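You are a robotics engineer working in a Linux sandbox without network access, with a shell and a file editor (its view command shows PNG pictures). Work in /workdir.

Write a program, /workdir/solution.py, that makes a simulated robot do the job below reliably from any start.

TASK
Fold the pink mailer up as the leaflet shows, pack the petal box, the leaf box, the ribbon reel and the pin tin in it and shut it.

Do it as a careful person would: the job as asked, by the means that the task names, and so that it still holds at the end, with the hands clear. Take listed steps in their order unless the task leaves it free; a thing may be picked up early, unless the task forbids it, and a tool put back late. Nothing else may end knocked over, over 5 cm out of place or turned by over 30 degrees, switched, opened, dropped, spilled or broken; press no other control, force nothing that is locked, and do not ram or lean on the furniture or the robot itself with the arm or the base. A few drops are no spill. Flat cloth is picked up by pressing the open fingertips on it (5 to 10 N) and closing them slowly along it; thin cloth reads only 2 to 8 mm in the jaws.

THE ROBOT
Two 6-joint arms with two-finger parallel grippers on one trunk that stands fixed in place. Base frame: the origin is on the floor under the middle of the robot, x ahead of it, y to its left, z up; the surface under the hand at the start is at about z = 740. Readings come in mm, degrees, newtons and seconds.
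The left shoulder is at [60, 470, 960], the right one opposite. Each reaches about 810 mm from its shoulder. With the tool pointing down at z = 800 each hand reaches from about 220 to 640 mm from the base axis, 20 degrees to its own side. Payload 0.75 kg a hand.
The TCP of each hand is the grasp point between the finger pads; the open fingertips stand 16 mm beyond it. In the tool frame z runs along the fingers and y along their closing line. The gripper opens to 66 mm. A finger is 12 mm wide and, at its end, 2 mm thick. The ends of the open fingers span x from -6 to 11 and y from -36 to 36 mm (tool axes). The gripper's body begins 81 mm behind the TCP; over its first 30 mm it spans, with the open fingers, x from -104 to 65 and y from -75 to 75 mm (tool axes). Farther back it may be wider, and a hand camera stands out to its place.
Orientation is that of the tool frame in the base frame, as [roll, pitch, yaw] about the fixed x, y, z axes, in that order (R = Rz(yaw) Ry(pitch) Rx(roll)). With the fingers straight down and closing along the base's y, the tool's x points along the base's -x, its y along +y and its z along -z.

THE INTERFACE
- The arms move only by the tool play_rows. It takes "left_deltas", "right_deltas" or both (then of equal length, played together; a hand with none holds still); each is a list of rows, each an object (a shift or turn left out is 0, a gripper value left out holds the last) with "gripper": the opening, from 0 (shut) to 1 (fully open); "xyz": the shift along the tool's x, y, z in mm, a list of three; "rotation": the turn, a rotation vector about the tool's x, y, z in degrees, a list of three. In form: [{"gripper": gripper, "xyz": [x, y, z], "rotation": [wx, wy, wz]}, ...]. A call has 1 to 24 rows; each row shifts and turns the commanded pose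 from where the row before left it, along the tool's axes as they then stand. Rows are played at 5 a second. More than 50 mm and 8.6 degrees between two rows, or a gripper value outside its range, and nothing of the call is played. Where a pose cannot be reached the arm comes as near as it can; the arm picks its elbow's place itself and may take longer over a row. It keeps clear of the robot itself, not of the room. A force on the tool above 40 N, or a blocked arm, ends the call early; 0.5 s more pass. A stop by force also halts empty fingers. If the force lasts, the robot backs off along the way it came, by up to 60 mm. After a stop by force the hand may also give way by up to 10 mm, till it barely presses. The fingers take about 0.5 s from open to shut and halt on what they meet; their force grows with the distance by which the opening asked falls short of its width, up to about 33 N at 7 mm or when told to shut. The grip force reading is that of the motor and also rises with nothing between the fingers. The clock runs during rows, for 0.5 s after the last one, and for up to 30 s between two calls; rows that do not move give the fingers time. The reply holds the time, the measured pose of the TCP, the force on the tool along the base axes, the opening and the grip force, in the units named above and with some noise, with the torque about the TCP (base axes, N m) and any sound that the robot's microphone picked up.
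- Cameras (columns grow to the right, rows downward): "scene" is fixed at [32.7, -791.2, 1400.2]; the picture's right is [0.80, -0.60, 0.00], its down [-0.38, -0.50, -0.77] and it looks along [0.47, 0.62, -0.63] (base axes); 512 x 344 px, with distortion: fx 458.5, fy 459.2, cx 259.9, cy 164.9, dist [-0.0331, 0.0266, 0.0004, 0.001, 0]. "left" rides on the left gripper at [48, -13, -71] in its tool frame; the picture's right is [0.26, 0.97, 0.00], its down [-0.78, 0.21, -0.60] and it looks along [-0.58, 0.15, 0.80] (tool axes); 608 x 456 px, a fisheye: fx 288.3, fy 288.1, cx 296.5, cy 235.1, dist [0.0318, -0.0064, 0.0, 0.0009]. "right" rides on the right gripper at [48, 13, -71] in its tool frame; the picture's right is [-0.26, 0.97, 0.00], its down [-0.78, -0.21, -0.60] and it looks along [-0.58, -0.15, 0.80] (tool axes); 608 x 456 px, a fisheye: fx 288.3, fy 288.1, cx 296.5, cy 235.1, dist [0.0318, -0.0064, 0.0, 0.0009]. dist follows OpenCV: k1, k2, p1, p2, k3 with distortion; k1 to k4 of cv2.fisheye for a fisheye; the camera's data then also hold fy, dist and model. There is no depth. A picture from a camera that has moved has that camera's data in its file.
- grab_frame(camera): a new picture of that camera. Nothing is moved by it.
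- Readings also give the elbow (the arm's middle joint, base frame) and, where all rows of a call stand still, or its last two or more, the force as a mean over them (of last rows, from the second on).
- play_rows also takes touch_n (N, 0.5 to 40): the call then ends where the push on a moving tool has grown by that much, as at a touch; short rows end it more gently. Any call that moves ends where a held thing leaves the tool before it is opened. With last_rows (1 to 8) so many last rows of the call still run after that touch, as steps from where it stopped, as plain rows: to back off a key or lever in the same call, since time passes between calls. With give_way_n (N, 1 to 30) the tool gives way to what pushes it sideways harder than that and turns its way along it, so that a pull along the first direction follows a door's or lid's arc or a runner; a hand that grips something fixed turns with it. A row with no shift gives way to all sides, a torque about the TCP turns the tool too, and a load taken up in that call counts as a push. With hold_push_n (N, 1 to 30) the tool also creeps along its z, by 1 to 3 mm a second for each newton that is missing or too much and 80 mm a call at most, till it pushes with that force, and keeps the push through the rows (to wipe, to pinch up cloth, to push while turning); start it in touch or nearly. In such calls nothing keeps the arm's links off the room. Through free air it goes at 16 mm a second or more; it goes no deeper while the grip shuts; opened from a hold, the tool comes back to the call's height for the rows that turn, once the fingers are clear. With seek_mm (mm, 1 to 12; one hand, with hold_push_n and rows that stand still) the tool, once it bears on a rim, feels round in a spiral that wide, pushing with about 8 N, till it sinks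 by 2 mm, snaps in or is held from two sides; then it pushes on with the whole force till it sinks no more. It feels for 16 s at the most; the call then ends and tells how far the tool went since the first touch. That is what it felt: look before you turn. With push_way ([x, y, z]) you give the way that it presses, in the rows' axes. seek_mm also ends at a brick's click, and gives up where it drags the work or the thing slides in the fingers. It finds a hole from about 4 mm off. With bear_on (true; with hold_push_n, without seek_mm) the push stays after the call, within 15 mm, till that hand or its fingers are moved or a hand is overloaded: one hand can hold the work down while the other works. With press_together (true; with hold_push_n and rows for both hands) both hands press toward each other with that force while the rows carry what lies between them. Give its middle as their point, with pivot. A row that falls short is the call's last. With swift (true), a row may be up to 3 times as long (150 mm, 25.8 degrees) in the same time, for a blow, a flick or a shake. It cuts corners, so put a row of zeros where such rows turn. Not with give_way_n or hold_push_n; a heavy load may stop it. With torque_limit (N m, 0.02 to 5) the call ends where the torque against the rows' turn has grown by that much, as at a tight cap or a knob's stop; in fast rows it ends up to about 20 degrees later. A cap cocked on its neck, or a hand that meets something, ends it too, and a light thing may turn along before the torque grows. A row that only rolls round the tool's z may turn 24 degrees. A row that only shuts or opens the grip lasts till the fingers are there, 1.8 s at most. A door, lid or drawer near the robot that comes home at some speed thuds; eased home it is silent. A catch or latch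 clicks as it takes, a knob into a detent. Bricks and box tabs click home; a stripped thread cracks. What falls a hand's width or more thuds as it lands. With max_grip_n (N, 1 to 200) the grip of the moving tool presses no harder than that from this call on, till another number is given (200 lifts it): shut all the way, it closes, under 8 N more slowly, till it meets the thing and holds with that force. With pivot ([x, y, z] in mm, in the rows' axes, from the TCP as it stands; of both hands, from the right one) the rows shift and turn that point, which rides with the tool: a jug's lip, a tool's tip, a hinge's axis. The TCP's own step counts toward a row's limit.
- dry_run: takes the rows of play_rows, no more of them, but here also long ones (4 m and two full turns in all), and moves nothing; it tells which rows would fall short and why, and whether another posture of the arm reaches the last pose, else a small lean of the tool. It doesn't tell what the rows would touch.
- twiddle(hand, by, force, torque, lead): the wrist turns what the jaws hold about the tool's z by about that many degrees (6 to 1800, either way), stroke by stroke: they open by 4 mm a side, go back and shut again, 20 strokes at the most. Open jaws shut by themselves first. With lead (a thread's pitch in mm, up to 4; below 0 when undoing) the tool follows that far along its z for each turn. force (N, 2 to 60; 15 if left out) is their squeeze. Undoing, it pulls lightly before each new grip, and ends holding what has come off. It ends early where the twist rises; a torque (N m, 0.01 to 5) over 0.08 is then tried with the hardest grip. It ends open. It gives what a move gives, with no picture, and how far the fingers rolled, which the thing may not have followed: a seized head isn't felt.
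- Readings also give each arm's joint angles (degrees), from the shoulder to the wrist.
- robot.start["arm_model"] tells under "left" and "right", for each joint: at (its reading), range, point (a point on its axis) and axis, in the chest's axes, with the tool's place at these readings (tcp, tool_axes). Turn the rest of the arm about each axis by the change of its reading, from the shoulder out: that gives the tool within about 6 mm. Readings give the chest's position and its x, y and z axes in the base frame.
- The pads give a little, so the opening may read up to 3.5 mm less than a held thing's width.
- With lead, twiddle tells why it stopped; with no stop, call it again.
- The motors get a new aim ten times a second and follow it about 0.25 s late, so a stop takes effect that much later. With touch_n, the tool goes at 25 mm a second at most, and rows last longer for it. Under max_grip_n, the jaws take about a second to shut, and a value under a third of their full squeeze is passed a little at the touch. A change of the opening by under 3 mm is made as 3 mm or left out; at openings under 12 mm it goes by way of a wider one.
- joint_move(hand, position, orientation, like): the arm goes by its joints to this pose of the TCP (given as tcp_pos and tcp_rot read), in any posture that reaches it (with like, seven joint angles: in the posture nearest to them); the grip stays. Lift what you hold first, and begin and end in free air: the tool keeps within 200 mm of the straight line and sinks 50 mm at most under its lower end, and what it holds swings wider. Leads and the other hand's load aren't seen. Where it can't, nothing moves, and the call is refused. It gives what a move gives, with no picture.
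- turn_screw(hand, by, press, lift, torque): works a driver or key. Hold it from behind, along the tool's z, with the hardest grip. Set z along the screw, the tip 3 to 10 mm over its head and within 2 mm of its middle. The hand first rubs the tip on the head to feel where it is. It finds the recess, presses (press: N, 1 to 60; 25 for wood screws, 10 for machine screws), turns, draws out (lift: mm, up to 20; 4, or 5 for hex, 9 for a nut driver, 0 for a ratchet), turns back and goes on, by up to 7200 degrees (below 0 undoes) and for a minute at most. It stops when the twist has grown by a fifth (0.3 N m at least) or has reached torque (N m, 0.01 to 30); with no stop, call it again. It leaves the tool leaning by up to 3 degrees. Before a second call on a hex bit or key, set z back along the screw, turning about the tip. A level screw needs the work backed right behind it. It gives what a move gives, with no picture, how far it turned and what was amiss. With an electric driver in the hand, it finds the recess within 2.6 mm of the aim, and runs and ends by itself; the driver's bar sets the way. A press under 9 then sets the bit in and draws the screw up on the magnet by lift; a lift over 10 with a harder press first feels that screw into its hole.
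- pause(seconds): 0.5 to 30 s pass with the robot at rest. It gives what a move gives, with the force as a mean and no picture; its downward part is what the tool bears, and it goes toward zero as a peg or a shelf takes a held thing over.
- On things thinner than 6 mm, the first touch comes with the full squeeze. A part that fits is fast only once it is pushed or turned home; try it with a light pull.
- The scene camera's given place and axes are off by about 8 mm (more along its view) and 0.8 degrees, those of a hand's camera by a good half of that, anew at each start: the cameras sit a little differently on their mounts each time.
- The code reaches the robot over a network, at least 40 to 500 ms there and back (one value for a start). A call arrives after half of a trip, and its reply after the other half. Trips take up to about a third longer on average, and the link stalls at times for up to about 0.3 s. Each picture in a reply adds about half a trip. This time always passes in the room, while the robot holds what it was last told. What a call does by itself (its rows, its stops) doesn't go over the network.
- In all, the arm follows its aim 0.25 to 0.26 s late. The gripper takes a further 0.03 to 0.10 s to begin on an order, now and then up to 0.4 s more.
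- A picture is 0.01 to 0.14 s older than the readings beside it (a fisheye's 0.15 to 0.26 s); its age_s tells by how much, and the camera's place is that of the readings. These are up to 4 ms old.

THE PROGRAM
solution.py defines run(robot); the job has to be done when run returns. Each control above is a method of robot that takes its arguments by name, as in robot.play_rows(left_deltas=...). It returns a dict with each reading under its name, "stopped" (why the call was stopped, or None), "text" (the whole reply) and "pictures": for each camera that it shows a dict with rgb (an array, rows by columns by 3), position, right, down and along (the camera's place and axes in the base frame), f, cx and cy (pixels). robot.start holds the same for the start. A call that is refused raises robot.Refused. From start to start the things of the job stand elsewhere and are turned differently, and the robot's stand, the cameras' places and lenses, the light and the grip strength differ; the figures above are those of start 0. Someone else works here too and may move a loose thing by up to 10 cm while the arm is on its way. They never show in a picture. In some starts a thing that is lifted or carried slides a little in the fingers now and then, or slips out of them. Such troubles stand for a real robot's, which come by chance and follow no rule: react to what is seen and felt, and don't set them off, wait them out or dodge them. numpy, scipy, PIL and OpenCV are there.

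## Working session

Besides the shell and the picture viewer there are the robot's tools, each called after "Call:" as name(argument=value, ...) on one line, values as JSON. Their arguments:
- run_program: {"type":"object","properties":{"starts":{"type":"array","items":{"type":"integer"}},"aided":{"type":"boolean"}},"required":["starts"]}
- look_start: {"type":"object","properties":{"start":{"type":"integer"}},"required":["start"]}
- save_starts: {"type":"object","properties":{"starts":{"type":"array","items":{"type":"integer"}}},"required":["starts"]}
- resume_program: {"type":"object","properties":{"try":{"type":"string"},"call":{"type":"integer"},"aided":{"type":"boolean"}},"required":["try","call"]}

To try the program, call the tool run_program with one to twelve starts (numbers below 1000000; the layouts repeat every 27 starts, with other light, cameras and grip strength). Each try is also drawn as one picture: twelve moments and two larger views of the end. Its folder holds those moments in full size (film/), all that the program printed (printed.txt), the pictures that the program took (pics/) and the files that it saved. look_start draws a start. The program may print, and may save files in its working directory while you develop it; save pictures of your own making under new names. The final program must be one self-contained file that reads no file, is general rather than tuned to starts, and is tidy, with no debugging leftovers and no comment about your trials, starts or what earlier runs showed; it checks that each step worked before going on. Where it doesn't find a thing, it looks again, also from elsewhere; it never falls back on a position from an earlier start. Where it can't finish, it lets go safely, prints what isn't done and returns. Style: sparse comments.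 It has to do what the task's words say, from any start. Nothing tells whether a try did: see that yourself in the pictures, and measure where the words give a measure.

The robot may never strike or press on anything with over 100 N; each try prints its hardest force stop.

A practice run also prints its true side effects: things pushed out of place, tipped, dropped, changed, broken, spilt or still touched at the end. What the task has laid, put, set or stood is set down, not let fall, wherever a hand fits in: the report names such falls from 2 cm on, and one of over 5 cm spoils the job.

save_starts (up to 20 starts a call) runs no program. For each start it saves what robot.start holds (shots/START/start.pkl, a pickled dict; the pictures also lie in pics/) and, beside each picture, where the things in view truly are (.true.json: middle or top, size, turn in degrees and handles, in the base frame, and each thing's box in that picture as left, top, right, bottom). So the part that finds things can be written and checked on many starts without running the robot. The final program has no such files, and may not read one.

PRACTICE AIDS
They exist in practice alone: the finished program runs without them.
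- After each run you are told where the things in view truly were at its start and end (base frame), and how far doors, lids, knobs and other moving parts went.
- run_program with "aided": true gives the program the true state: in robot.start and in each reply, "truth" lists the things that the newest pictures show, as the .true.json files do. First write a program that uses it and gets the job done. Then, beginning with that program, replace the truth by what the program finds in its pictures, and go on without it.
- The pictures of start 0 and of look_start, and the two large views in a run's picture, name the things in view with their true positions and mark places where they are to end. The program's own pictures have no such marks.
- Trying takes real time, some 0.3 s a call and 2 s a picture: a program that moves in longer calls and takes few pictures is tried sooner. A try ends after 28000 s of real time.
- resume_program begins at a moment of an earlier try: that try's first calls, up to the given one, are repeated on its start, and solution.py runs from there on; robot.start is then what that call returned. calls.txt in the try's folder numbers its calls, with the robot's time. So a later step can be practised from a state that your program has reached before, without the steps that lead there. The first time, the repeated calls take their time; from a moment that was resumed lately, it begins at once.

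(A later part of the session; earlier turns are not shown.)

```bash
cd /workdir && cat src/g_moves.py src/h_folds.py src/i_start.py src/z_run.py exp/dev.py
```

```text
# ---------------------------------------------------------------- moving about and looking

DOWN = frame(-EZ, x=-EX)
NO_PUSH = np.zeros(3)

# For the left hand: the fingertips' place from the mailer, the wrist's lean and the side of the camera.
VIEWS = (((-25, 130, 135), (0, 25), (-1, 0)), ((0, 140, 110), (0, 38), (0, 1)), ((-90, 120, 130), (-15, 25), (-1, 1)),
         ((-60, 60, 160), (0, 15), (-1, 0)), ((-10, 200, 150), (0, 35), (0, 1)), ((-70, 170, 190), (-10, 25), (-1, 1)),
         ((-60, 100, 230), (0, 15), (-1, 0)))
LOW_VIEWS = (((-20, 150, 70), (0, 55), (-1, 0)), ((-50, 140, 80), (-15, 45), (-1, 0)), ((0, 150, 90), (0, 40), (0, 1)))


class Bench:
    """What is known of the mailer, the things and the table, and the hands' ways among them."""

    def __init__(self, robot):
        self.body = Body(robot)
        self.arms = self.left, self.right = self.body.left, self.body.right
        self.mailer = self.table = self.holder = None
        self.retry = 0
        self.doubt = dict.fromkeys(POSE + tuple(CREASES), 0.0)
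        self.things = [Thing('petal box', 'red', 70, 48, 18), Thing('leaf box', 'yellow', 66, 36, 17),
                       Thing('ribbon reel', 'blue', 50, 50, 18), Thing('pin tin', 'white', 43, 43, 17)]

    def other(self, arm):
        return self.right if arm is self.left else self.left

    def obstacles(self, arm):
        other = self.other(arm)
        return mailer_points(self.mailer), hand_points(other.pose(), other.width)

    def room(self, arm, q, width, obstacles):
        """The hand's room beyond the margin it needs from the mailer, the other hand, the table, the trunk and the leaflet."""
        pose = arm.pose_at(q)
        points = hand_points(pose, width)
        return vec(min(gaps(pose, width, obstacles[0])) - 10, min(gaps(pose, width, obstacles[1])) - 20,
                   points[:, 2].min() - TABLE - 30, plate_gap(arm, q, width) - 5, self.table.room_behind(points) - 15)

    def home(self, arm):
        return arm.joints_for(vec(310, 370 * arm.side, 950), DOWN)

    def route(self, arm, goal, width):
        """Postures to swing through on the way to the goal."""
        obstacles, start, width = self.obstacles(arm), arm.aim, max(width, arm.width)
        need = np.minimum(0, np.minimum(*(self.room(arm, q, width, obstacles) for q in (start, goal)))) - 1

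        def clear(a, b):
            shares = np.linspace(0, 1, 3 + int(np.abs(b - a).max() / 3))[1:-1]
            return all((self.room(arm, a + (b - a) * t, width, obstacles) >= need).all() for t in shares)

        def exits(q):
            p, R = arm.pose_at(q)
            found = [arm.joints_for(p + shift, R, q) for shift in (
                EZ * 50, -R[:, 2] * 70 + EZ * 20, vec(0, 90 * arm.side, 70), vec(-20, 170 * arm.side, 90), EZ * 150)]
            return [[]] + [[f] for f in found if f is not None and clear(q, f)]

        if clear(start, goal):
            return [goal]
        outs, ins = exits(start), exits(goal)
        for via in ([], [self.home(arm)]):
            for a, b in sorted(((a, b) for a in range(len(outs)) for b in range(len(ins))), key=sum):
                middle = ([start] + outs[a])[-1:] + via + (ins[b] + [goal])[:1]
                if all(clear(u, v) for u, v in zip(middle, middle[1:])):
                    return outs[a] + via + ins[b] + [goal]
        raise Failed(f'the {arm.hand} hand finds no clear way')

    def swing(self, arm, goal, grip=None):
        grip = arm.grip if grip is None else grip
        if arm.adrift:
            self.body.jump(arm, arm.q - arm.sag(arm.q))
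        for q in self.route(arm, goal, grip):
            self.body.play({arm: arm.swing(q, 200, grip)}, rest=int(q is goal), free=True)

    def travel(self, arm, p, R, grip=None):
        q = arm.joints_for(p, R)
        if q is None:
            raise Failed(f'the {arm.hand} arm cannot reach {np.round(p)}')
        self.swing(arm, q, grip)

    def park(self, arm):
        self.swing(arm, self.home(arm))

    def approach(self, arm, pose, far, near, grip, within=1.5):
        """Brings the fingertips by way of a far to a near offset from the pose, and lets them come to rest there."""
        self.travel(arm, pose[0] + far, pose[1], grip)
        self.body.move(arm, pose[0] + near, free=True)
        self.body.settle(arm, within=within)

    def press(self, arm, p, R, force):
        """Sets the shut fingertips on a point and leans on it."""
        self.approach(arm, (p, R), EZ * 45, EZ * 8, 0, 2)
        self.body.move(arm, p - EZ, speed=25, push=-3 * EZ)
        self.body.stay(arm, 3, push=-force * EZ)

    def let_go(self, arm, grip, shift=None, back=60):
        """Ends the push, opens the fingers and draws them away, if not told otherwise along themselves."""
        arm.lever = 0.0
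        if self.holder is arm:
            self.holder = None
        self.body.stay(arm, 2, push=NO_PUSH)
        if grip != arm.grip:
            self.body.stay(arm, 3, grip=grip, max_grip_n=200)
        p, R = arm.target()
        self.body.move(arm, p + (-R[:, 2] * back if shift is None else shift), speed=80)

    def back_off(self):
        """Frees both hands from whatever they were at."""
        for arm in self.arms:
            p, R = arm.target()
            if p[2] < TABLE + 200 and self.room(arm, arm.aim, arm.width, self.obstacles(arm))[:3].min() < 15:
                for shift in (-R[:, 2] * 70, EZ * 70, -R[:, 2] * 30):
                    if arm.joints_for(p + shift, R, arm.aim) is not None:
                        self.let_go(arm, min(OPEN, arm.width + 20), shift)
                        break
        self.holder = None

    def expect(self, angles=None, shift=5, turn=2.5):
        """Notes how far the mailer may have moved, and for each crease named its likely angle and a spread."""
        for name, spread in zip(POSE, (shift, shift, turn)):
            self.doubt[name] = max(self.doubt[name], spread)
        for name, (angle, spread) in (angles or {}).items():
            self.doubt[name] = spread
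            if angle is not None:
                self.mailer.state[name] = angle

    def views(self, arm, focus, views):
        flip, obstacles = vec(1, arm.side, 1), self.obstacles(arm)
        for offset, lean, camera in views:
            q = arm.joints_for(focus + vec(*offset) * flip, leaning(lean * flip[:2], camera * flip[:2]))
            if q is not None and self.room(arm, q, OPEN, obstacles).min() > 0:
                yield q

    def study(self, cameras, prior, spreads):
        self.mailer.state.update(prior)
        for camera in cameras:
            camera.arm.place_camera(camera, camera.q)
        return (*track(self.mailer, cameras, spreads), dict(self.mailer.state))

    def look(self, arm, *wanted, focus=(0, 0), views=VIEWS):
        """Takes pictures from one place after another until the mailer's place and the wanted angles are sure."""
        prior, cameras, best = dict(self.mailer.state), [], (0.0,)
        spreads = {name: spread and max(spread, 3 if name in ('x', 'y') else 1.5) for name, spread in self.doubt.items()}
        wide = {name: 35 if name in ('x', 'y') else 12 if name == 'yaw' else 2 * spread for name, spread in spreads.items()}
        for q in list(self.views(arm, self.mailer.at(*focus), views)):
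            self.swing(arm, q, OPEN)
            cameras = cameras[-2:] + [self.body.picture(arm.hand)]
            best = self.study(cameras, prior, spreads)
            if best[0] < 0.45:
                best = max(best, self.study(cameras, prior, wide), key=lambda result: result[0])
            self.mailer.state.update(best[2] if best[0] > 0.33 else prior)
            if best[0] > 0.45 and all(best[1][name] < 2.5 for name in POSE + wanted if name in best[1]):
                break
        if best[0] <= 0.33:
            raise Failed('the mailer is not to be seen where it should be')
        self.doubt.update(best[1])
        return cameras

    def attempt(self, what, action, creases):
        try:
            action()
        except Failed as failure:
            print(f'While trying to {what}: {failure}.')
            self.back_off()
            self.expect({name: (None, 30) for name in creases}, 20, 8)
            for arm in self.arms:
                self.park(arm)
            for arm in self.arms:
                self.look(arm)
                self.park(arm)

    def work_through(self, *steps, tries=5):
        """Takes the first step whose result is missing until none is. A step: name, test, action, the creases it moves."""
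        taken = []
        while True:
            what, _, action, *creases = next((step for step in steps if not step[1]()), (None,) * 3)
            if what is None:
                return
            self.retry = taken.count(what)
            if self.retry == tries:
                raise Failed(f'could not {what}')
            taken.append(what)
            self.attempt(what, action, creases)


# ---------------------------------------------------------------- folding

class Crease:
    """The plane across a crease at one place along it. Angles count from the panel's flat position."""

    def __init__(self, mailer, name, along, camera=1):
        parent, point, axis = PANELS[name][:3]
        R, p = mailer.frames()[parent]
        self.origin = R @ (vec(*point, 0) + np.abs(axis) * along) + p
        self.axis, self.up = R @ axis, R[:, 2]
        self.out = np.cross(self.up, self.axis)
        self.camera = self.axis * camera

    def ray(self, angle):
        return self.out * cos(angle) + self.up * sin(angle)

    def at(self, angle, radius, under=0.0):
        return self.origin + self.ray(angle) * radius + self.ray(angle - 90) * under

    def plane(self, p):
        return vec((p - self.origin) @ self.out, (p - self.origin) @ self.up)

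    def tool(self, angle):
        return frame(-self.ray(angle), x=self.camera)

    def outer_finger(self, p, angle, width):
        """The pose, with the wrist toward that angle, that has the outer fingertip at p."""
        return p + self.ray(angle + 90) * width / 2, self.tool(angle)


def ease(arm, poses, width=OPEN):
    """How far the arm stays from its limits along these poses; below zero it cannot follow them."""
    least, q = 40.0, None
    for pose in poses:
        q = arm.joints_for(*pose, q)
        if q is None:
            return -50.0
        least = min(least, (q - LOW).min() - 8, (HIGH - q).min() - 8, q[2] - 30, q[4] - 14, plate_gap(arm, q, width))
    return least


# ---------------------------------------------------------------- getting to know the bench

# For the left hand: the fingertips' place, the way they point and the side of the camera.
CALIBRATION_VIEWS = (
    ((380, 30, 880), (0.2, -0.3, -1), (-1, 0, 0)), ((330, 0, 850), (0.2, -0.3, -1), (-1, 1, 0)),
    ((320, 20, 815), (0, -0.7, -1), (0, 1, 0)), ((300, 50, 830), (0, 0, -1), (1, 1, 0)),
    ((290, 50, 830), (-0.25, 0, -1), (-1, 0, 0)), ((330, 120, 810), (0, 0.1, -1), (-1, -0.6, 0)),
    ((370, 80, 830), (0.6, 0, -1), (-1, 0, 0)))
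SURVEY_VIEWS = (((480, 220, 930), (0.45, 0, -1), (-1, 0, 0)), ((460, 370, 950), (0.25, 0, -1), (-1, 0, 0)),
                ((310, 370, 950), (-0.2, 0, -1), (-1, 0, 0)))


def tour(bench, arm, views, shift=0.0):
    flip, cameras = vec(1, arm.side, 1), []
    for p, z, x in views:
        q = arm.joints_for(p * flip + shift * EY, frame(z * flip, x=x * flip))
        if q is not None:
            bench.body.play({arm: arm.swing(q, 200, OPEN)}, rest=1, free=True)
            cameras.append(bench.body.picture(arm.hand))
    return cameras


def calibrate(bench):
    """Measures the flat blank, and by it the errors of both arms and their cameras. Gives all pictures taken."""
    body, mounts = bench.body, [arm.mount for arm in bench.arms]
    for arm in bench.arms:
        body.jump(arm, arm.joints_for(vec(300, 380 * arm.side, 980), DOWN))
    _, blank = match_blank([body.picture('scene')], range(-180, 180, 4), (350, 0), 200)
    for _ in range(3):
        close, far = [], []
        for arm, mount in zip(bench.arms, mounts):
            arm.mount, arm.offset = mount, np.zeros(6)
            close += tour(bench, arm, CALIBRATION_VIEWS, blank[1] / 2)
            far += tour(bench, arm, SURVEY_VIEWS)
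            fit_mount(arm, [camera for camera in close if camera.arm is arm])
        for camera in close:
            camera.arm.place_camera(camera, camera.q)
        _, blank = match_blank(close[::2], range(-180, 180, 4), (350, 0), 200)
        used, seats = [camera for camera in close if align_camera(camera, blank)], [arm.mount for arm in bench.arms]
        while all(sum(camera.arm is arm for camera in used) >= 5 for arm in bench.arms):
            place, misses = fit_arms(bench.arms, used, blank, seats)
            if max(misses) < 1.5:
                bench.mailer = Mailer(*place)
                for camera in close + far:
                    camera.arm.place_camera(camera, camera.q)
                return close + far
            del used[int(np.argmax(misses))]
    raise Failed('the flat mailer was not found')


def sight(bench, thing, cameras, reach=np.inf):
    """Looks for a thing in these pictures, within reach of where it was last seen. A new place needs a clearer view."""
    inside = (np.abs(bench.mailer.local(np.dstack([GRID, GRID[..., 0]]))[..., :2]) < (80, 50)).all(-1)
    allowed = inside if thing.base else (cv2.erode(bench.table.open, disc(2)) > 0) & ~inside
    for other in bench.things:
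        if other.place is not None:
            away = np.linalg.norm(GRID - other.place[:2], axis=-1)
            allowed &= away < reach if other is thing else (away > 32) | (thing.base > 0)
    found = [(sure + 0.25 * (thing.place is not None and norm((place - thing.place)[:2]) < 22), place)
             for camera in cameras for place, sure in thing.find(camera, bench.mailer, allowed)]
    sure, place = max(found, key=lambda f: f[0], default=(0, None))
    if sure > 0.72:
        thing.place = place
    return sure > 0.72


def search(bench, thing):
    """Looks for a thing all over the table."""
    for arm in sorted(bench.arms, key=lambda arm: 0 if thing.place is None else -arm.side * thing.place[1]):
        bench.park(bench.other(arm))
        flip = vec(1, arm.side, 1)
        for p, z, x in SURVEY_VIEWS + (((330, 200, 950), (0, 0, -1), (-1, 0, 0)), ((400, 330, 900), (0, -0.3, -1), (0, 1, 0))):
            q = arm.joints_for(p * flip, frame(z * flip, x=x * flip))
            if q is not None and bench.room(arm, q, OPEN, bench.obstacles(arm)).min() > 0:
                bench.swing(arm, q, OPEN)
                if sight(bench, thing, [bench.body.picture(arm.hand)]):
                    return
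    raise Failed(f'the {thing.name} was not found')


def survey(bench):
    cameras = calibrate(bench)
    bench.table = Table(cameras, bench.mailer)
    for thing in bench.things:
        if not sight(bench, thing, cameras):
            search(bench, thing)


# ---------------------------------------------------------------- the job

STAGES = survey, clear_table, raise_walls, build_sides, pack, shut_lid


def withdraw(bench):
    if bench.table:
        bench.back_off()
        for arm in bench.arms:
            bench.park(arm)


def run(robot):
    bench = Bench(robot)
    for stages in (STAGES, [withdraw]):
        try:
            for stage in stages:
                stage(bench)
        except (Failed, robot.Refused) as failure:
            print(f'Not done: {failure}.')


# ---- development harness
import pickle, base64, zlib, io, time as _time, traceback, sys as _sys, types as _types
np.set_printoptions(precision=1, suppress=True, linewidth=200)
LONG={'front':'front wall','back':'back wall','lid':'lid','flap':'tuck flap'}; SHORT={'front':'F','back':'B','lid':'L','flap':'T'}
for _s in HANDS:
    for _k,(_v,_w) in {'front ear':('front ear','fe'),'back ear':('back ear','be'),'outer':('outer wall','o'),'top':('wall top','t'),'inner':('inner wall','i'),'wing':('lid wing','w')}.items():
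        LONG[_s+' '+_k]=_s+' '+_v; SHORT[_s+' '+_k]=_s[0].upper()+_w
LOG=[]; _print=print
def print(*a):
    s=' '.join(str(x) for x in a); LOG.append(s)
    if s.startswith(('While','FAIL','DONE','Not')) or 'force' in s: _print(s[:230])
DUMP=[]; TRACE=[]; VERBOSE=set()
class Counted:
    def __init__(s, robot, n=0):
        s._r=robot; s.n=n; s.start=robot.start; s.Refused=robot.Refused; s.truth={}; s.t=0; s.note(robot.start)
    def note(s, r):
        s.t=r.get('time_s',s.t)
        for t in r.get('truth') or []: s.truth[t['name'].replace('pink mailer ','')]={**t,'n':s.n}
    def __getattr__(s, name):
        if name.startswith('_'): raise AttributeError(name)
        def call(**kw):
            r=getattr(s._r,name)(**kw); s.n+=1; s.note(r)
            extra={k:v for k,v in r.items() if (not k.startswith(('left','right','chest')) or 'reach' in k) and k not in ('text','time_s','truth','pictures','taken','stops so far') and v}
            if extra: print('     [%d]'%s.n, str(extra)[:200])
            return r
        return call
def tline(robot):
    T=robot.truth; m=T.get('pink mailer')
    return ('' if m is None else "M%.0f,%.0f,%.0f %.0f t%.0f "%(*m['centre'],m['yaw'],m['tilt']))+' '.join("%s=%.0f"%(SHORT[k],T[v]["now"]) for k,v in LONG.items() if v in T and T[v]['n']==robot.n and abs(T[v]['now'])>2)
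def callers():
    f=_sys._getframe(2); out=[]
    while f: out.append((f.f_code.co_name,f.f_lineno)); f=f.f_back
    return [o for o in out if o[0] not in ('move','stay','<lambda>','play','_play_')]
_play=Body.play
def _play_(body,plans,*a,**k):
    try: return _play(body,plans,*a,**k)
    finally:
        c=callers(); m=BENCH[0].mailer; s=''
        for arm in plans:
            p,t=arm.pose()[0],arm.target()[0]; f=(lambda v:v) if m is None else (lambda v:v@m.R)
            s+=f" {arm.hand[0]} p{p if m is None else m.local(p)} e{f(p-t)} F{f(arm.force).round()} w{arm.width}"
        TRACE.append(f"[{body.robot.n}] {c[1][0]}>{c[0][0]}:{c[0][1]}{s} | {tline(body.robot)}")
Body.play=_play_
_picture=Body.picture
def _picture_(body,name):
    c=_picture(body,name); c.n=body.robot.n; c.hand=name; return c
Body.picture=_picture_
def cdump(c):
    if hasattr(c,'arm'):
        k=Camera.__new__(Camera); c.arm.place_camera(k,c.q); return dict(n=c.n,hand=c.hand,q=c.q,p=k.p,R=k.R)
    return dict(n=c.n,hand=c.hand,p=c.p,R=c.R)
def compare(bench):
    T=bench.body.robot.truth; st=bench.mailer.state; m=T.get('pink mailer'); n=bench.body.robot.n
    s='M %.0f,%.0f %.0f'%tuple(bench.mailer.place)
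    if m: s+=' (%+.1f %+.1f %+.1f z%.0f t%.0f)'%(st['x']-m['centre'][0],st['y']-m['centre'][1],wrap(st['yaw']-m['yaw']),m['centre'][2]-741,m['tilt'])
    for k,v in LONG.items():
        t=T.get(v,{}).get('now')
        if abs(st[k])>1.5 or t is not None and abs(t)>1.5:
            s+=' %s=%.0f'%(SHORT[k],st[k])+('' if t is None or abs(st[k]-t)<2.5 else '(%.0f%s)'%(t,'' if T[v]['n']==n else '?'))+('~' if bench.doubt[k]>2.5 else '')
    return s
_study=Bench.study; FITS=[]
def _study_(bench,cameras,prior,spreads):
    r=_study(bench,cameras,prior,spreads); FITS.append(round(r[0],2))
    DUMP.append(dict(kind='look',n=bench.body.robot.n,cams=[cdump(c) for c in cameras],prior=dict(prior),spreads=dict(spreads),result=r,truth=dict(bench.body.robot.truth))); return r
Bench.study=_study_
_look=Bench.look
def _look_(bench,arm,*a,**k):
    FITS.clear()
    try: return _look(bench,arm,*a,**k)
    finally: print(f'   [{bench.body.robot.n}] {bench.body.robot.t:.0f}s {callers()[0][0]} {arm.hand[0]} {FITS}',compare(bench))
Bench.look=_look_
_sight=sight
def sight(bench,thing,cameras,*a,**k):
    before=None if thing.place is None else thing.place.copy(); r=_sight(bench,thing,cameras,*a,**k); t=bench.body.robot.truth.get(thing.name)
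    DUMP.append(dict(kind='sight',n=bench.body.robot.n,cams=[cdump(c) for c in cameras],name=thing.name,before=before,base=thing.base,result=(r,thing.place),truth=dict(bench.body.robot.truth),mailer=dict(bench.mailer.state)))
    e='' if t is None else ' true %s'%vec(*t['centre'],t['yaw']) if not r else ' err %s z%.0f t%.0f'%(vec(*(thing.place[:2]-t['centre'][:2]),0 if thing.round else wrap(thing.place[2]-t['yaw'],180)),t['centre'][2],t['tilt'])
    print(f'   [{bench.body.robot.n}] {callers()[0][0]} {thing.name} {r} {thing.place}{e}'); return r
_attempt=Bench.attempt
def _attempt_(bench,what,*a):
    save(bench); print(f'[{bench.body.robot.n}] {bench.body.robot.t:.0f}s {what}')
    if what in STOP: raise SystemError('stopped before '+what)
    return _attempt(bench,what,*a)
Bench.attempt=_attempt_; STOP=(); PREP=None
CKS={}; BENCH=[None]; STAGE=[0]
def save(bench):
    body=bench.body; r=body.robot; reply=body.reply; body.robot=None; body.reply={k:v for k,v in reply.items() if k not in ('pictures','truth')}
    CKS[r.n]=zlib.compress(pickle.dumps((r.n,r.truth,bench,STAGE[0]))); body.robot=r; body.reply=reply
CLASSES=('Body','Arm','Mailer','Camera','Thing','Droop','Bench','Table')
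class _U(pickle.Unpickler):
    def find_class(s, mod, name):
        return globals()[name] if name in CLASSES else super().find_class(mod,name)
def restore(robot):
    n,truth,bench,stage=_U(io.BytesIO(zlib.decompress(base64.b64decode(CK)))).load(); body=bench.body
    body.robot=Counted(robot,n); body.robot.truth={**truth,**body.robot.truth}
    return bench,stage
_m=_sys.modules.setdefault('devmod',_types.ModuleType('devmod'))
for _c in CLASSES: globals()[_c].__module__='devmod'; setattr(_m,_c,globals()[_c])
LAST=99
def run(robot):
    bench,stage=restore(robot) if 'CK' in globals() else (Bench(Counted(robot)),0)
    BENCH[0]=bench; t0=_time.time()
    try:
        if PREP: PREP(bench)
        for STAGE[0] in range(stage,min(LAST+1,len(STAGES))):
            STAGES[STAGE[0]](bench)
            if STAGE[0]==0: print(compare(bench),'edge',bench.table.edge,'ends',bench.table.ends[14:-14:10],'offsets',bench.left.offset,bench.right.offset)
        print('DONE')
    except Exception as e:
        print('FAIL',repr(e),' '.join(f'{f.name}:{f.lineno}' for f in traceback.extract_tb(e.__traceback__)))
    try:
        STAGE[0]+=1; save(bench); STAGE[0]-=1
        if LAST>9 and not STOP: withdraw(bench)
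    finally:
        print(f'[{bench.body.robot.n}] {bench.body.robot.t:.0f}s real {_time.time()-t0:.0f}s cpu {_time.process_time():.0f}',tline(bench.body.robot))
        pickle.dump(DUMP,open('dump.pkl','wb')); pickle.dump(CKS,open('cks.pkl','wb')); open('trace.txt','w').write('\n'.join(TRACE)); open('log.txt','w').write('\n'.join(LOG)+'\n')
        steps=[l.split('s ',1)[1] for l in LOG if l.startswith('[') and ' real ' not in l]
        _print('repeats',{s:steps.count(s) for s in steps if steps.count(s)>1+('front wall' in s)},'clicks',bench.body.clicks)
```

```bash
cd /workdir && cat src/j_things.py src/l_lid.py
```

```text
# ---------------------------------------------------------------- handling the things

GRASP_Z, CARRY_Z, GENTLE = 5.0, 34.0, 8
BOX_STATION = vec(365, 0, -90)


def grips(bench, arm, thing):
    """Tool turns with which the arm can take the thing, the most upright and comfortable first."""
    near = [other.points() for other in bench.things if other is not thing and other.base < 1]
    near = np.concatenate(near + [np.zeros((0, 3))])
    obstacles, p = bench.obstacles(arm), thing.middle(GRASP_Z)
    for lean in (0, 10, 20, 30, 40):
        found = []
        for yaw in range(0, 360, 20) if thing.round else thing.place[2] + vec(0, 180):
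            for R in (frame(-EZ, x=rot_z(yaw)[:, 0]) @ rot_y(tilt) for tilt in {lean, -lean}):
                comfort = ease(arm, [(p, R), (p + EZ * 45, R), (p - R[:, 2] * 90, R)])
                if comfort < 0:
                    continue
                q = arm.joints_for(p, R)
                room = bench.room(arm, q, OPEN, obstacles)[[0, 4]].min() + 7
                room = min(room, gaps((p, R), OPEN, near)[0], hand_points((p, R), OPEN)[:len(CASING_POINTS), 2].min() - TABLE - 25)
                if room > 0:
                    found.append((min(comfort, 15) + 2 * min(room, 12) - abs(q[5] + 90) / 20, R))
        if found:
            return max(found, key=lambda f: f[0])[1]
    return None


def hover(bench, arm, thing, R, sure):
    """Comes down to the thing in stages, looking at each. Gives the tool's turn, or None if the thing has gone."""
    body = bench.body
    for stage in range(4):
        place = thing.place
        if stage == 0:
            bench.travel(arm, thing.middle(GRASP_Z) - R[:, 2] * 90, R, OPEN)
        else:
            body.move(arm, thing.middle(GRASP_Z + 30), R, free=True, rest=1)
            body.settle(arm)
        if not sight(bench, thing, [body.picture(arm.hand)], 130) and not sure:
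            return None
        turn = 0 if thing.round else wrap(thing.place[2] - place[2], 180)
        moved = norm((thing.place - place)[:2])
        if moved > 25 or abs(turn) > 15:
            return None
        R = rot_z(turn) @ R
        if stage and moved < 8:
            return R
    return None


def holds(arm, thing):
    return -6 < arm.width - thing.width < 4


def pick(bench, thing):
    """Takes the thing up, a little above the table. Gives the arm that holds it."""
    body = bench.body
    for attempt in range(8):
        searched = attempt in (2, 4, 6)
        if searched:
            search(bench, thing)
        for arm in sorted(bench.arms, key=lambda arm: -arm.side * thing.place[1]):
            bench.park(bench.other(arm))
            R = grips(bench, arm, thing)
            if R is not None:
                break
        R = None if R is None else hover(bench, arm, thing, R, searched)
        if R is None:
            continue
        p = thing.middle(GRASP_Z)
        body.move(arm, p + EZ * 20, R, speed=60, free=True)
        body.settle(arm)
        body.move(arm, p, speed=40)
        body.stay(arm, 5, grip=0, max_grip_n=GENTLE)
        if holds(arm, thing):
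            body.move(arm, p + EZ * (CARRY_Z - GRASP_Z), speed=50)
            if holds(arm, thing):
                return arm
        bench.let_go(arm, OPEN, EZ * 60)
    raise Failed(f'the {thing.name} could not be picked up')


def low_way(arm, p, R):
    """Poses straight across to p, the wrist turning the way that its joints allow."""
    goal, start = arm.joints_for(p, R), arm.target()[0]
    if goal is None:
        raise Failed(f'the {arm.hand} arm cannot reach {np.round(p)}')
    return [(start + (p - start) * t, arm.pose_at(arm.aim + (goal - arm.aim) * t)[1]) for t in np.linspace(0, 1, 9)[1:]]


def set_down(bench, arm, thing, p, opening):
    """Lowers the thing till it stands, with the fingertips at p, and lets go. Tells whether it was still held."""
    body = bench.body
    body.move(arm, p + EZ * 9, speed=50, free=True)
    body.settle(arm)
    held = holds(arm, thing)
    if held:
        body.move(arm, p - EZ, speed=20, push=-2 * EZ, rest=1)
    body.stay(arm, 4, grip=min(OPEN, thing.width + opening), max_grip_n=200)
    body.stay(arm, 1, push=NO_PUSH)
    body.move(arm, vec(*p[:2], TABLE + 75), speed=50)
    return held


def work_area(bench):
    """The cells of the table that the mailer and the low hands will pass over."""
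    station = flat_station(bench)
    mask = np.any([footprint(Mailer(*place)) for place in slide(bench.mailer.place, station)], 0)
    for place in (station, BOX_STATION):
        mask |= np.linalg.norm(GRID - place[:2], axis=-1) < 210
    for place, x, ys in ((station, 60, (0, 310)), (BOX_STATION, 260, (-45, 45))):
        local = (GRID - place[:2]) @ rot_z(place[2])[:2, :2]
        mask |= (np.abs(local[..., 0]) < x) & (local[..., 1] > ys[0]) & (local[..., 1] < ys[1])
    return mask


def out_of_the_way(bench, thing, area):
    arm = bench.left if thing.place[1] > 0 else bench.right
    upright = ease(arm, [(thing.middle(z), DOWN) for z in (GRASP_Z, 95)]) > 0
    return upright and np.linalg.norm(GRID[area] - thing.place[:2], axis=1).min() > thing.length / 2 + 25


def put_aside(bench, thing, area):
    arm = pick(bench, thing)
    start, R = arm.target()
    free = (cv2.erode(bench.table.open, disc(7), borderValue=0) > 0) & (cv2.dilate(area.astype(np.uint8), disc(7.5)) == 0)
    free &= GRID[..., 1] * arm.side > 0
    for other in bench.things:
        free &= other is thing or np.linalg.norm(GRID - other.place[:2], axis=-1) > 100
    places = sorted(GRID[free], key=lambda p: norm(p - start[:2]) + 0.5 * norm(p - (340, 380 * arm.side)))
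    for p, turn in ((vec(*place, TABLE + GRASP_Z), turn) for place in places for turn in (0, 35, -35)):
        if all(ease(arm, [(p + EZ * z, tool) for z in (0, 90)]) > 8 for tool in (DOWN, rot_z(turn) @ R)):
            bench.body.play({arm: arm.line(low_way(arm, vec(*p[:2], start[2]), rot_z(turn) @ R), 80)}, free=True)
            break
    else:
        p, turn = vec(*start[:2], TABLE + GRASP_Z), 0
    if set_down(bench, arm, thing, p, 20):
        thing.place = vec(*p[:2], thing.place[2] + turn)
    else:
        search(bench, thing)


def clear_table(bench):
    area = work_area(bench)
    bench.work_through(*((f'put the {thing.name} aside', partial(out_of_the_way, bench, thing, area), partial(put_aside, bench, thing, area))
                         for thing in sorted(bench.things, key=lambda thing: -abs(thing.place[1]))))


def seen_inside(bench, arm, thing):
    """Looks for the thing in the mailer, first from above its place and then from above the middle."""
    body, base = bench.body, thing.base
    body.move(arm, vec(*arm.target()[0][:2], TABLE + 120), grip=OPEN, max_grip_n=200)
    for place, bases in ((thing.place, [base]), (bench.mailer.place, [base, CARD, CARD + 18])):
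        body.move(arm, vec(*place[:2], TABLE + 120), rest=2)
        camera = body.picture(arm.hand)
        for thing.base in bases:
            if sight(bench, thing, [camera], 130):
                return True
    thing.base = base
    return False


def put_in(bench, thing, below, beside):
    """Stands a box on the mailer's floor or a round thing on a box."""
    body, mailer = bench.body, bench.mailer
    arm = pick(bench, thing)
    s = -arm.side
    if below:
        (x, y), base = np.clip(mailer.local(below.middle())[:2], (-35, -8), (35, 14)), below.base + below.height
    else:
        side = -np.sign(mailer.local(beside.middle())[0]) if beside else s
        x, y, base = side * (47 - 0.375 * thing.width), 3, CARD
    R, over = frame(-EZ, x=mailer.R[:, 1]), CARD + WALL_H + 7 + GRASP_Z
    body.play({arm: arm.line(low_way(arm, mailer.at(s * 215, y, CARRY_Z), R), 90)}, free=True)
    if holds(arm, thing):
        body.play({arm: arm.line([(mailer.at(s * 175, y, CARRY_Z), R), (mailer.at(s * 145, y, over), R)], 70)}, free=True)
    if not holds(arm, thing):
        bench.let_go(arm, OPEN, EZ * 60)
        return search(bench, thing)
    body.move(arm, mailer.at(x, y, over), speed=70, free=True)
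    body.settle(arm, within=2)
    stands = holds(arm, thing) and set_down(bench, arm, thing, mailer.at(x, y, base + GRASP_Z), 7)
    thing.place, thing.base = vec(*mailer.at(x, y)[:2], mailer.state['yaw'] + 90), base
    if not seen_inside(bench, arm, thing) and not stands:
        thing.base = 0.0
        search(bench, thing)
    bench.expect(shift=3, turn=2)
    bench.look(arm)


def pack(bench):
    petals, leaves, reel, tin = bench.things
    bench.work_through(*((f'pack the {thing.name}', lambda thing=thing: thing.base > 0, partial(put_in, bench, thing, below, beside))
                         for thing, below, beside in ((petals, None, None), (leaves, None, petals), (reel, petals, None), (tin, leaves, None))))


# ---------------------------------------------------------------- the lid

LID_HINGE, FLAP_HINGE = HALF_W + WALL_H, HALF_W + WALL_H + LID_L


def astride(mailer, arm, a, b):
    """The pose with one fingertip at a and the other at b, the wrist leaning to the arm's side."""
    y, side = unit(a - b), -arm.side * mailer.R[:, 0]
    up = np.cross(side, y)
    z = -(up * np.sign(up[2]) * cos(25) + side * sin(25))
    x = np.cross(y, z)
    return (a + b) / 2, frame(z, x=x * np.sign(x @ side))


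def swing_lid(bench, arm, angle, push=None):
    crease, (p, R), start = Crease(bench.mailer, 'lid', 0), arm.target(), bench.mailer.state['lid']
    turns = [rot(crease.axis * t) for t in np.linspace(0, angle - start, 7)[1:]]
    bench.body.play({arm: arm.line([(crease.origin + turn @ (p - crease.origin), turn @ R) for turn in turns], 30, push=push)}, rest=2)
    bench.expect({'lid': (angle, 4), 'back': (None, 1.5), 'flap': (None, 3)})


def take_lid(bench, arm):
    """Pinches the lid from the side, over its flat wing, and stands it upright."""
    body, s = bench.body, -arm.side
    R, p = bench.mailer.frames()['lid']
    p, R = R @ vec(52 * s, LID_HINGE + 38, 0) + p, frame(-R @ vec(s * cos(25), sin(25), 0), x=-R[:, 1])
    bench.park(bench.other(arm))
    bench.approach(arm, (p, R), -R[:, 2] * 90, -R[:, 2] * 80, 50)
    body.move(arm, p, speed=50)
    body.stay(arm, 4, grip=0)
    if arm.width < 0.8:
        raise Failed('the lid was missed')
    swing_lid(bench, arm, 8, -6 * EZ)
    bench.holder = arm


def open_fork(bench, arm):
    """Lets go of the lid and its folded wing, leaving the finger behind the lid where it is."""
    p, R = arm.target()
    inward = bench.mailer.frames()['lid'][0][:, 2]
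    bench.body.stay(arm, 2, push=NO_PUSH)
    bench.body.play({arm: arm.follow([((p + inward * 26, R), OPEN, NO_PUSH)], 30)})
    bench.let_go(arm, OPEN, back=55)
    bench.expect({arm.hand + ' wing': (102, 12)})


def pinch_wing(bench, arm):
    """Folds a wing flat on the lid with one finger while the other stays behind the lid, and keeps hold of both."""
    body, mailer, name = bench.body, bench.mailer, arm.hand + ' wing'
    crease, start = Crease(mailer, name, LID_HINGE + 62), mailer.state[name] - 30
    upward = mailer.frames()['lid'][0][:, 1]
    R = frame(-crease.out * cos(22) - upward * sin(22), x=upward)

    def station(t):
        p = crease.at(t, 32, 2.5)
        width = max(0, (p - crease.origin) @ crease.up + 4)
        return (p - crease.up * width / 2, R), width, crease.ray(t + 90) * np.interp(t, (0, 90, 130, 165), (1, 3.5, 3, 0))

    pose, width, _ = station(start)
    bench.approach(arm, pose, -R[:, 2] * 45, -R[:, 2] * 20, width, 2)
    body.play({arm: arm.follow([station(t) for t in np.linspace(start, 165, 17)], 40)}, rest=2)
    body.stay(arm, 4, grip=0)
    bench.expect({name: (172, 0.5)})
    if not 3.8 < arm.width < 10:
        open_fork(bench, arm)
        bench.expect({name: (50, 40)})
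        bench.look(arm, name, 'lid', focus=(0, 40))
        return False
    body.stay(arm, 3, push=-6 * EZ)
    return True


def take_over_lid(bench, arm):
    """Has this hand hold the lid by its folded wing, and the other hand let go."""
    other, state = bench.other(arm), bench.mailer.state
    if not bench.holder and state[other.hand + ' wing'] < 35:
        take_lid(bench, other)
        bench.look(arm, 'lid', focus=(0, 40))
    if bench.holder is not arm and pinch_wing(bench, arm):
        if bench.holder:
            bench.let_go(other, 40, back=90)
        bench.holder = arm
        bench.expect({'lid': (None, 3), other.hand + ' wing': (None, 3)})
        bench.look(other, 'lid', focus=(0, 40))


def fold_far_wing(bench, arm):
    take_over_lid(bench, bench.other(arm))
    if bench.holder is bench.other(arm) and pinch_wing(bench, arm):
        bench.body.pause(3)
        open_fork(bench, arm)
        swing_lid(bench, bench.holder, 25)
        bench.look(arm, 'lid', arm.hand + ' wing', focus=(0, 20))


def fold_flap(bench, arm):
    take_over_lid(bench, bench.other(arm))
    if bench.holder is not bench.other(arm):
        return
    if bench.mailer.state['lid'] < 18:
        swing_lid(bench, bench.holder, 25)
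        bench.look(arm, 'lid', focus=(0, 20))
    body, crease, start = bench.body, Crease(bench.mailer, 'flap', 0), bench.mailer.state['flap'] - 30
    R = astride(bench.mailer, arm, crease.at(107, 34, 1.4), crease.at(180, 34, -1.4))[1]
    inward = R[:, 1] * np.sign(R[:, 1] @ crease.up)

    def station(t, force):
        width = np.interp(t, (60, 107), (56, 50))
        return (crease.at(t, 34, 1.4) - inward * width / 2, R), width, crease.ray(t + 90) * force

    bench.approach(arm, station(start, 0)[0], -R[:, 2] * 45, -R[:, 2] * 20, 56)
    body.play({arm: arm.follow([station(t, np.interp(t, (0, 90), (1, 5))) for t in np.linspace(start, 118, 9)], 40)}, rest=2)
    body.play({arm: arm.follow([station(t, 0) for t in (90, 70, 50, 35)], 40)})
    body.move(arm, arm.target()[0] - R[:, 2] * 45)
    bench.expect({'flap': (61, 25), 'lid': (None, 4)})
    bench.look(arm, 'flap', focus=(0, 20))


def backstop(mailer, arm, gap=0):
    """The shut fingertips behind the back wall, the hand low at the side, clear of the lid."""
    s = -arm.side
    R = frame(-mailer.R @ vec(s * sin(52) * cos(24), sin(24), cos(52) * cos(24)), y=mailer.R[:, 1])
    return mailer.at(27 * s, HALF_W + 4.5 + gap, 36), R if R[2, 0] < 0 else R * (-1, -1, 1)


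def straddle(mailer, arm, lid, flap):
    """The pose and opening with one fingertip on the flap and the other on the lid, when these stand at such angles."""
    crease = Crease(mailer, 'lid', 12 * arm.side)
    R, p = mailer.frames(lid=lid, flap=flap)['flap']
    front = R @ vec(12 * arm.side, FLAP_HINGE + 34, -1.6) + p
    way, normal = crease.ray(np.clip(lid + flap / 2 - 90, 0, 26) - 90), crease.ray(lid - 90)
    width = np.clip((crease.at(lid, 0, 1.6) - front) @ normal / (way @ normal), 44 if lid < 35 else 20, OPEN)
    return astride(mailer, arm, front, front + way * width), float(width)


def closing_path(mailer):
    lid, flap = mailer.state['lid'], mailer.state['flap']
    path = ((20, 72), (32, 90), (42, 108), (50, 114), (57, 114), (63, 114), (67, 113), (70, 110))
    return [(lid, flap)] + [(max(a, min(lid, 55)), b) for a, b in path if b > flap]


def closing_ease(mailer, arm, other):
    return min(ease(other, [backstop(mailer, other, gap) for gap in (15, 0)], 0),
               ease(arm, [straddle(mailer, arm, *angles)[0] for angles in closing_path(mailer)]) + 8)


def check_lid(bench, arm):
    """A shut lid lies below the tops of the walls, so it is shut unless it shows above them."""
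    cameras = bench.look(arm, 'lid', views=LOW_VIEWS + VIEWS)
    if bench.mailer.state['lid'] > 74:
        scan(bench.mailer, 'lid', 91.5, 6, np.arange(75.5, 92, 2), lambda frames: sum(overlap(frames, camera) for camera in cameras))


def tuck(bench):
    """Steers the flap behind the front wall with two fingertips while the other hand backs the mailer."""
    body, mailer = bench.body, bench.mailer
    if bench.holder:
        other = bench.holder
        bench.park(bench.other(other))
        open_fork(bench, other)
        bench.expect({'lid': (8, 8), 'flap': (None, 4)}, 12, 6)
        bench.look(other, 'lid', focus=(0, 20))
    arm = max(bench.arms, key=lambda arm: closing_ease(mailer, arm, bench.other(arm)))
    other = bench.other(arm)
    bench.park(arm)
    p, R = backstop(mailer, other)
    bench.approach(other, (p, R), mailer.R[:, 1] * 14 - R[:, 2] * 30, mailer.R[:, 1] * 12, 0)
    body.move(other, p, speed=25)
    bench.expect({'lid': (None, 3), 'flap': (None, 3)})
    bench.look(arm, 'lid', 'flap', focus=(0, 10))
    body.move(other, *backstop(mailer, other), speed=25)
    path, crease = closing_path(mailer), Crease(mailer, 'lid', 12 * arm.side)
    pose, width = straddle(mailer, arm, *path[0])
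    bench.approach(arm, pose, EZ * 40, EZ * 12, width)
    for angles in path:
        body.play({arm: arm.follow([(*straddle(mailer, arm, *angles), arm.push)], 30)}, rest=1)
        body.insist(arm, other)
    p, R = arm.target()
    radius = norm(crease.plane(p + R[:, 1] * np.sign(R[:, 1] @ mailer.R[:, 1]) * arm.grip / 2))
    for lid, tilt in ((75, 22), (80, 15), (86, 5), (92, 0)):
        rear = crease.at(lid, radius, 1.8)
        pose = astride(mailer, arm, rear + crease.ray(tilt + 90) * 60, rear)
        body.play({arm: arm.follow([(pose, 60, -4 * EZ)], 25), other: other.stay(2, push=NO_PUSH)}, rest=1)
    body.stay(arm, 4, push=-12 * EZ)
    body.pause(10)
    bench.let_go(arm, 60, EZ * 50)
    bench.expect({'lid': (85, 20), 'flap': (88, 12), 'back': (91, 1)}, 10, 5)
    bench.let_go(other, 0, mailer.R[:, 1] * 10 - other.target()[1][:, 2] * 40)
    bench.park(other)
    check_lid(bench, arm)


def press_lid(bench, arm):
    R, p = bench.mailer.frames()['lid']
    p, R = R @ vec(0, FLAP_HINGE - 15, -1.4) + p, bench.mailer.R @ leaning((-15 * arm.side, 0), (arm.side, 0))
    bench.park(bench.other(arm))
    bench.press(arm, p, R, 4)
    bench.body.move(arm, vec(*p[:2], TABLE + WALL_H - 1), speed=20, push=-12 * EZ)
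    bench.body.pause(10)
    bench.let_go(arm, 0, EZ * 50)
    bench.expect({'lid': (88, 8)})
    check_lid(bench, arm)


def shut_lid(bench):
    state, left, right = bench.mailer.state, bench.left, bench.right
    wings = 'lid', 'left wing', 'right wing'
    bench.work_through(
        ('fold the right wing', lambda: state['right wing'] > 92 or state['lid'] > 70, partial(take_over_lid, bench, right), *wings),
        ('fold the left wing', lambda: state['left wing'] > 92 or state['lid'] > 70, partial(fold_far_wing, bench, left), *wings),
        ('fold the flap', lambda: state['flap'] > 45, partial(fold_flap, bench, left), 'lid', 'flap'),
        ('tuck in the flap', lambda: state['lid'] > 74, partial(tuck, bench), 'lid', 'flap'),
        ('press the lid shut', lambda: state['lid'] > 87.5, partial(press_lid, bench, left), 'lid'))
```

```bash
cd /workdir && ls runs | tail -20; grep -n "force" runs/058_start11*/log.txt | head; cat lg.py tr.py; grep -h "pry" runs/058_start11*/trace.txt | head -60
```

```text
055_start23
055_start3
055_start6
056_start13
057_start0
057_start1
057_start2
057_start4
057_start5
057_start7
057_start8
057_start9
058_start10
058_start11
058_start12
058_start14
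058_start15
058_start16
058_start18
058_start9
22:     [151] {'stopped': 'stopped in row 1 (right hand): the force on the tool passed its limit at 48 N (the readings are from after the stop); the commanded pose is now the measured one', 'stopped in row 1 (right
23:While trying to lift the flap: a move ended early: stopped in row 1 (right hand): the force on the tool passed its limit at 48 N (the readings are from after the stop); the commanded pose is now the measured one.
import sys,glob,re
def show(run,a=0,b=9999,brief=False):
    last={}; n=0
    for l in open(glob.glob(f'/workdir/runs/{run}*/log.txt')[0]):
        l=l.rstrip(); m=re.search(r'\[(\d+)\]',l); n=int(m[1]) if m else n
        if ' M ' in l and re.search(r' \w+=-?\d',l):
            head=l[:re.search(r' \w+=-?\d',l).start()]; out=[]
            for k,v,t,q,d in re.findall(r' (\w+)=(-?\d+)(?:\((-?\d+)(\??)\))?(~?)',l):
                err=int(t)-int(v) if t else 0; o=last.get(k,(0,0))
                if abs(int(v)-o[0])>3 or abs(err-o[1])>4 and not q: out.append(f"{k}={v}"+(f"({t}{q})" if t and abs(err)>3 else '')+d); last[k]=(int(v),err)
            l=head+' '+' '.join(out)
        l=re.sub(r"\{'stopped': 'stopped in row (\d+) \((\w+) hand\): (the held thing left|the force on the tool passed its limit at \d+ N|[^;]*).*",r'stop row \1 \2: \3',l)
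        l=re.sub(r' \(the readings are.*','',l).replace(' z0 t0','').replace(' z1 t0','')
        if brief and (re.search(r'(hover|survey|put_in) \w+ \w+ True',l) or re.match(r'\[\d+\] \d+s (pack|put)',l)):
            e=re.search(r'err \[\s*(\S+)\s+(\S+)',l)
            if not e or max(abs(float(x if x not in ('.','-.') else 0)) for x in e.groups())<12: continue
        if a<=n<=b: print(re.sub(' +',' ',l)[:200])
if __name__=='__main__':
    A=sys.argv[1:]; br='-b' in A; A=[x for x in A if x!='-b']; show(A[0],*map(int,A[1:]),brief=br)
import sys,glob,re
run,a,b=sys.argv[1],int(sys.argv[2]),int(sys.argv[3]); keys=sys.argv[4:]
for l in open(glob.glob(f'/workdir/runs/{run}*/trace.txt')[0]):
    n=int(l[1:l.index(']')])
    if a<=n<=b:
        h,t=l.rstrip().split('|'); t=t.split()
        t=[x for x in t if '=' not in x or not keys or x.split('=')[0] in keys]
        h=re.sub(r'\[\s+','[',h); h=re.sub(r'(\d)\.\s',r'\1 ',h); h=re.sub(r'\.\]',']',h)
        print(re.sub(' +',' ',h+'| '+' '.join(t)))
[144] pry>approach:1230 r p[ 30.4 230.7   7.7] e[ 0.4 -0.8  0.6] F[-1. -1.  2.] w66.0 | M324,46,742 -162 t0 
[145] attempt>pry:1725 r p[ 31.6 231.4   4. ] e[ 1.6 -0.   4.9] F[ 6.  4. 19.] w66.0 | M324,46,742 -162 t0 
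[146] attempt>pry:1726 r p[ 31.1 235.4   3.3] e[1.1 4.  4.3] F[ 5.  5. 22.] w54.7 | M324,45,742 -162 t0 
[147] attempt>pry:1729 r p[ 31.1 235.3   3.3] e[1.1 3.9 4.2] F[ 6.  7. 31.] w54.5 | M324,45,742 -162 t0 
[148] attempt>pry:1730 r p[ 30.7 234.3   3.3] e[0.7 2.8 4.2] F[ 8.  7. 29.] w51.3 | M324,44,742 -162 t0 
[150] attempt>pry:1733 r p[ 29.8 226.2  15.7] e[-0.2 -2.5  3.6] F[ 5. 12. 28.] w49.7 | M333,51,742 -164 t0 T=29
[151] attempt>pry:1735 r p[ 29.1 230.   19.3] e[0. 0. 0.] F[0. 0. 1.] w58.7 | M334,53,742 -164 t0 T=11
[166] pry>approach:1230 l p[ 30.2 -78.4   8. ] e[0.2 0.3 0.9] F[-1.  1.  3.] w65.8 | M334,53,742 -164 t0 
[167] raise_front>pry:1725 l p[ 30.6 -80.3   2.8] e[ 0.6 -1.7  3.7] F[ 0. -4. 14.] w66.0 | M334,53,742 -164 t0 
[168] raise_front>pry:1726 l p[ 30.6 -81.4   2.7] e[ 0.6 -2.7  3.6] F[ 1. -4. 16.] w60.3 | M333,54,742 -164 t0 
[169] raise_front>pry:1729 l p[ 30.7 -81.4   2.7] e[ 0.7 -2.8  3.6] F[ 0. -3. 29.] w60.0 | M333,54,742 -164 t0 
[170] raise_front>pry:1730 l p[ 31.  -80.9   2.7] e[ 1.  -2.3  3.7] F[  0. -10.  26.] w55.2 | M333,55,742 -164 t0 
[172] raise_front>pry:1733 l p[ 30.7 -74.4  16.7] e[0.7 1.3 3.7] F[  0. -16.  27.] w53.1 | M334,53,741 -163 t0 F=29
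[173] raise_front>pry:1735 l p[ 30.8 -74.8  18.9] e[0.8 0.9 5.9] F[  2. -19.  29.] w62.6 | M335,50,742 -163 t0 F=11
[174] pry>let_go:1244 l p[ 30.2 -74.1  19.6] e[0.2 1.6 6.6] F[ 1. -8. 10.] w64.9 | M336,49,741 -164 t0 F=11
[175] pry>let_go:1248 l p[ 29.9 -92.1  52.7] e[-0.1 -1.  -2.7] F[-2.  8. -4.] w66.0 | M335,49,742 -164 t0 F=11
```

```bash
cd /workdir && for r in 058_start14 058_start15 058_start16; do echo == $r; grep -n "fold the\|tuck in" runs/$r*/log.txt; done; python3 lg.py 058_start14 | tail -22
```

```text
== 058_start14
63:[448] 932s fold the right wing
66:[470] 984s fold the left wing
68:[486] 1020s fold the flap
70:[496] 1043s fold the flap
72:[504] 1064s tuck in the flap
== 058_start15
65:[446] 905s fold the right wing
68:[468] 957s fold the right wing
70:[481] 986s fold the left wing
72:[497] 1020s fold the flap
74:[506] 1041s fold the flap
76:[515] 1062s tuck in the flap
== 058_start16
74:[478] 1052s fold the right wing
77:[499] 1105s fold the left wing
79:[515] 1142s fold the flap
81:[524] 1165s tuck in the flap
 [412] seen_inside ribbon reel True [363.7 31.5 0. ] err [-0.3 1.5 0. ] z770 t0
 [415] 874s put_in l [0.63] M 362,0 -89 (+0.7 +0.0 +0.4) 
[415] 874s pack the pin tin
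 [418] hover pin tin True [ 370.8 -326.2 0. ] err [0.8 2.8 0. ] z748 t0
 [422] hover pin tin True [ 370.8 -326. 0. ] err [0.8 3. 0. ] z748 t0
 [445] seen_inside pin tin True [367. -32.2 0. ] err [0. 2.8 0. ] z768 t0
 [448] 932s put_in r [0.6] M 362,2 -89 (+0.5 +2.1 -0.0) 
[448] 932s fold the right wing
 [458] 956s take_over_lid r [0.66] M 362,5 -90 (+0.4 +2.8 -0.1) L=8
 [470] 984s take_over_lid l [0.69] M 362,3 -91 (+0.9 +0.2 -0.0) Rw=172
[470] 984s fold the left wing
 [486] 1020s fold_far_wing l [0.61] M 361,2 -91 (+1.1 -0.3 -0.2) L=25 Lw=102
[486] 1020s fold the flap
 [496] 1043s fold_flap l [0.62] M 350,5 -89 (+2.2 -0.9 -0.0) 
[496] 1043s fold the flap
 [504] 1064s fold_flap l [0.69] M 357,4 -94 (+0.4 +0.2 +0.1) T=62
[504] 1064s tuck in the flap
 [513] 1081s tuck r [0.7] M 353,10 -97 (+0.3 +3.1 -0.4) L=6 Rw=103
 [520] 1095s tuck l [0.71] M 353,6 -97 (-0.1 -0.7 -0.2) 
 [561] 1172s check_lid l [0.73] M 342,7 -101 (+0.8 -0.7 +0.1) L=87(92) T=85
DONE
[565] 1181s real 2141s cpu 17 M341,8,741 -101 t0 Lfe=90 Lbe=90 Lo=90 Lt=83 Li=97 Lw=102 Rbe=90 Ro=90 Rt=81 Ri=98
```

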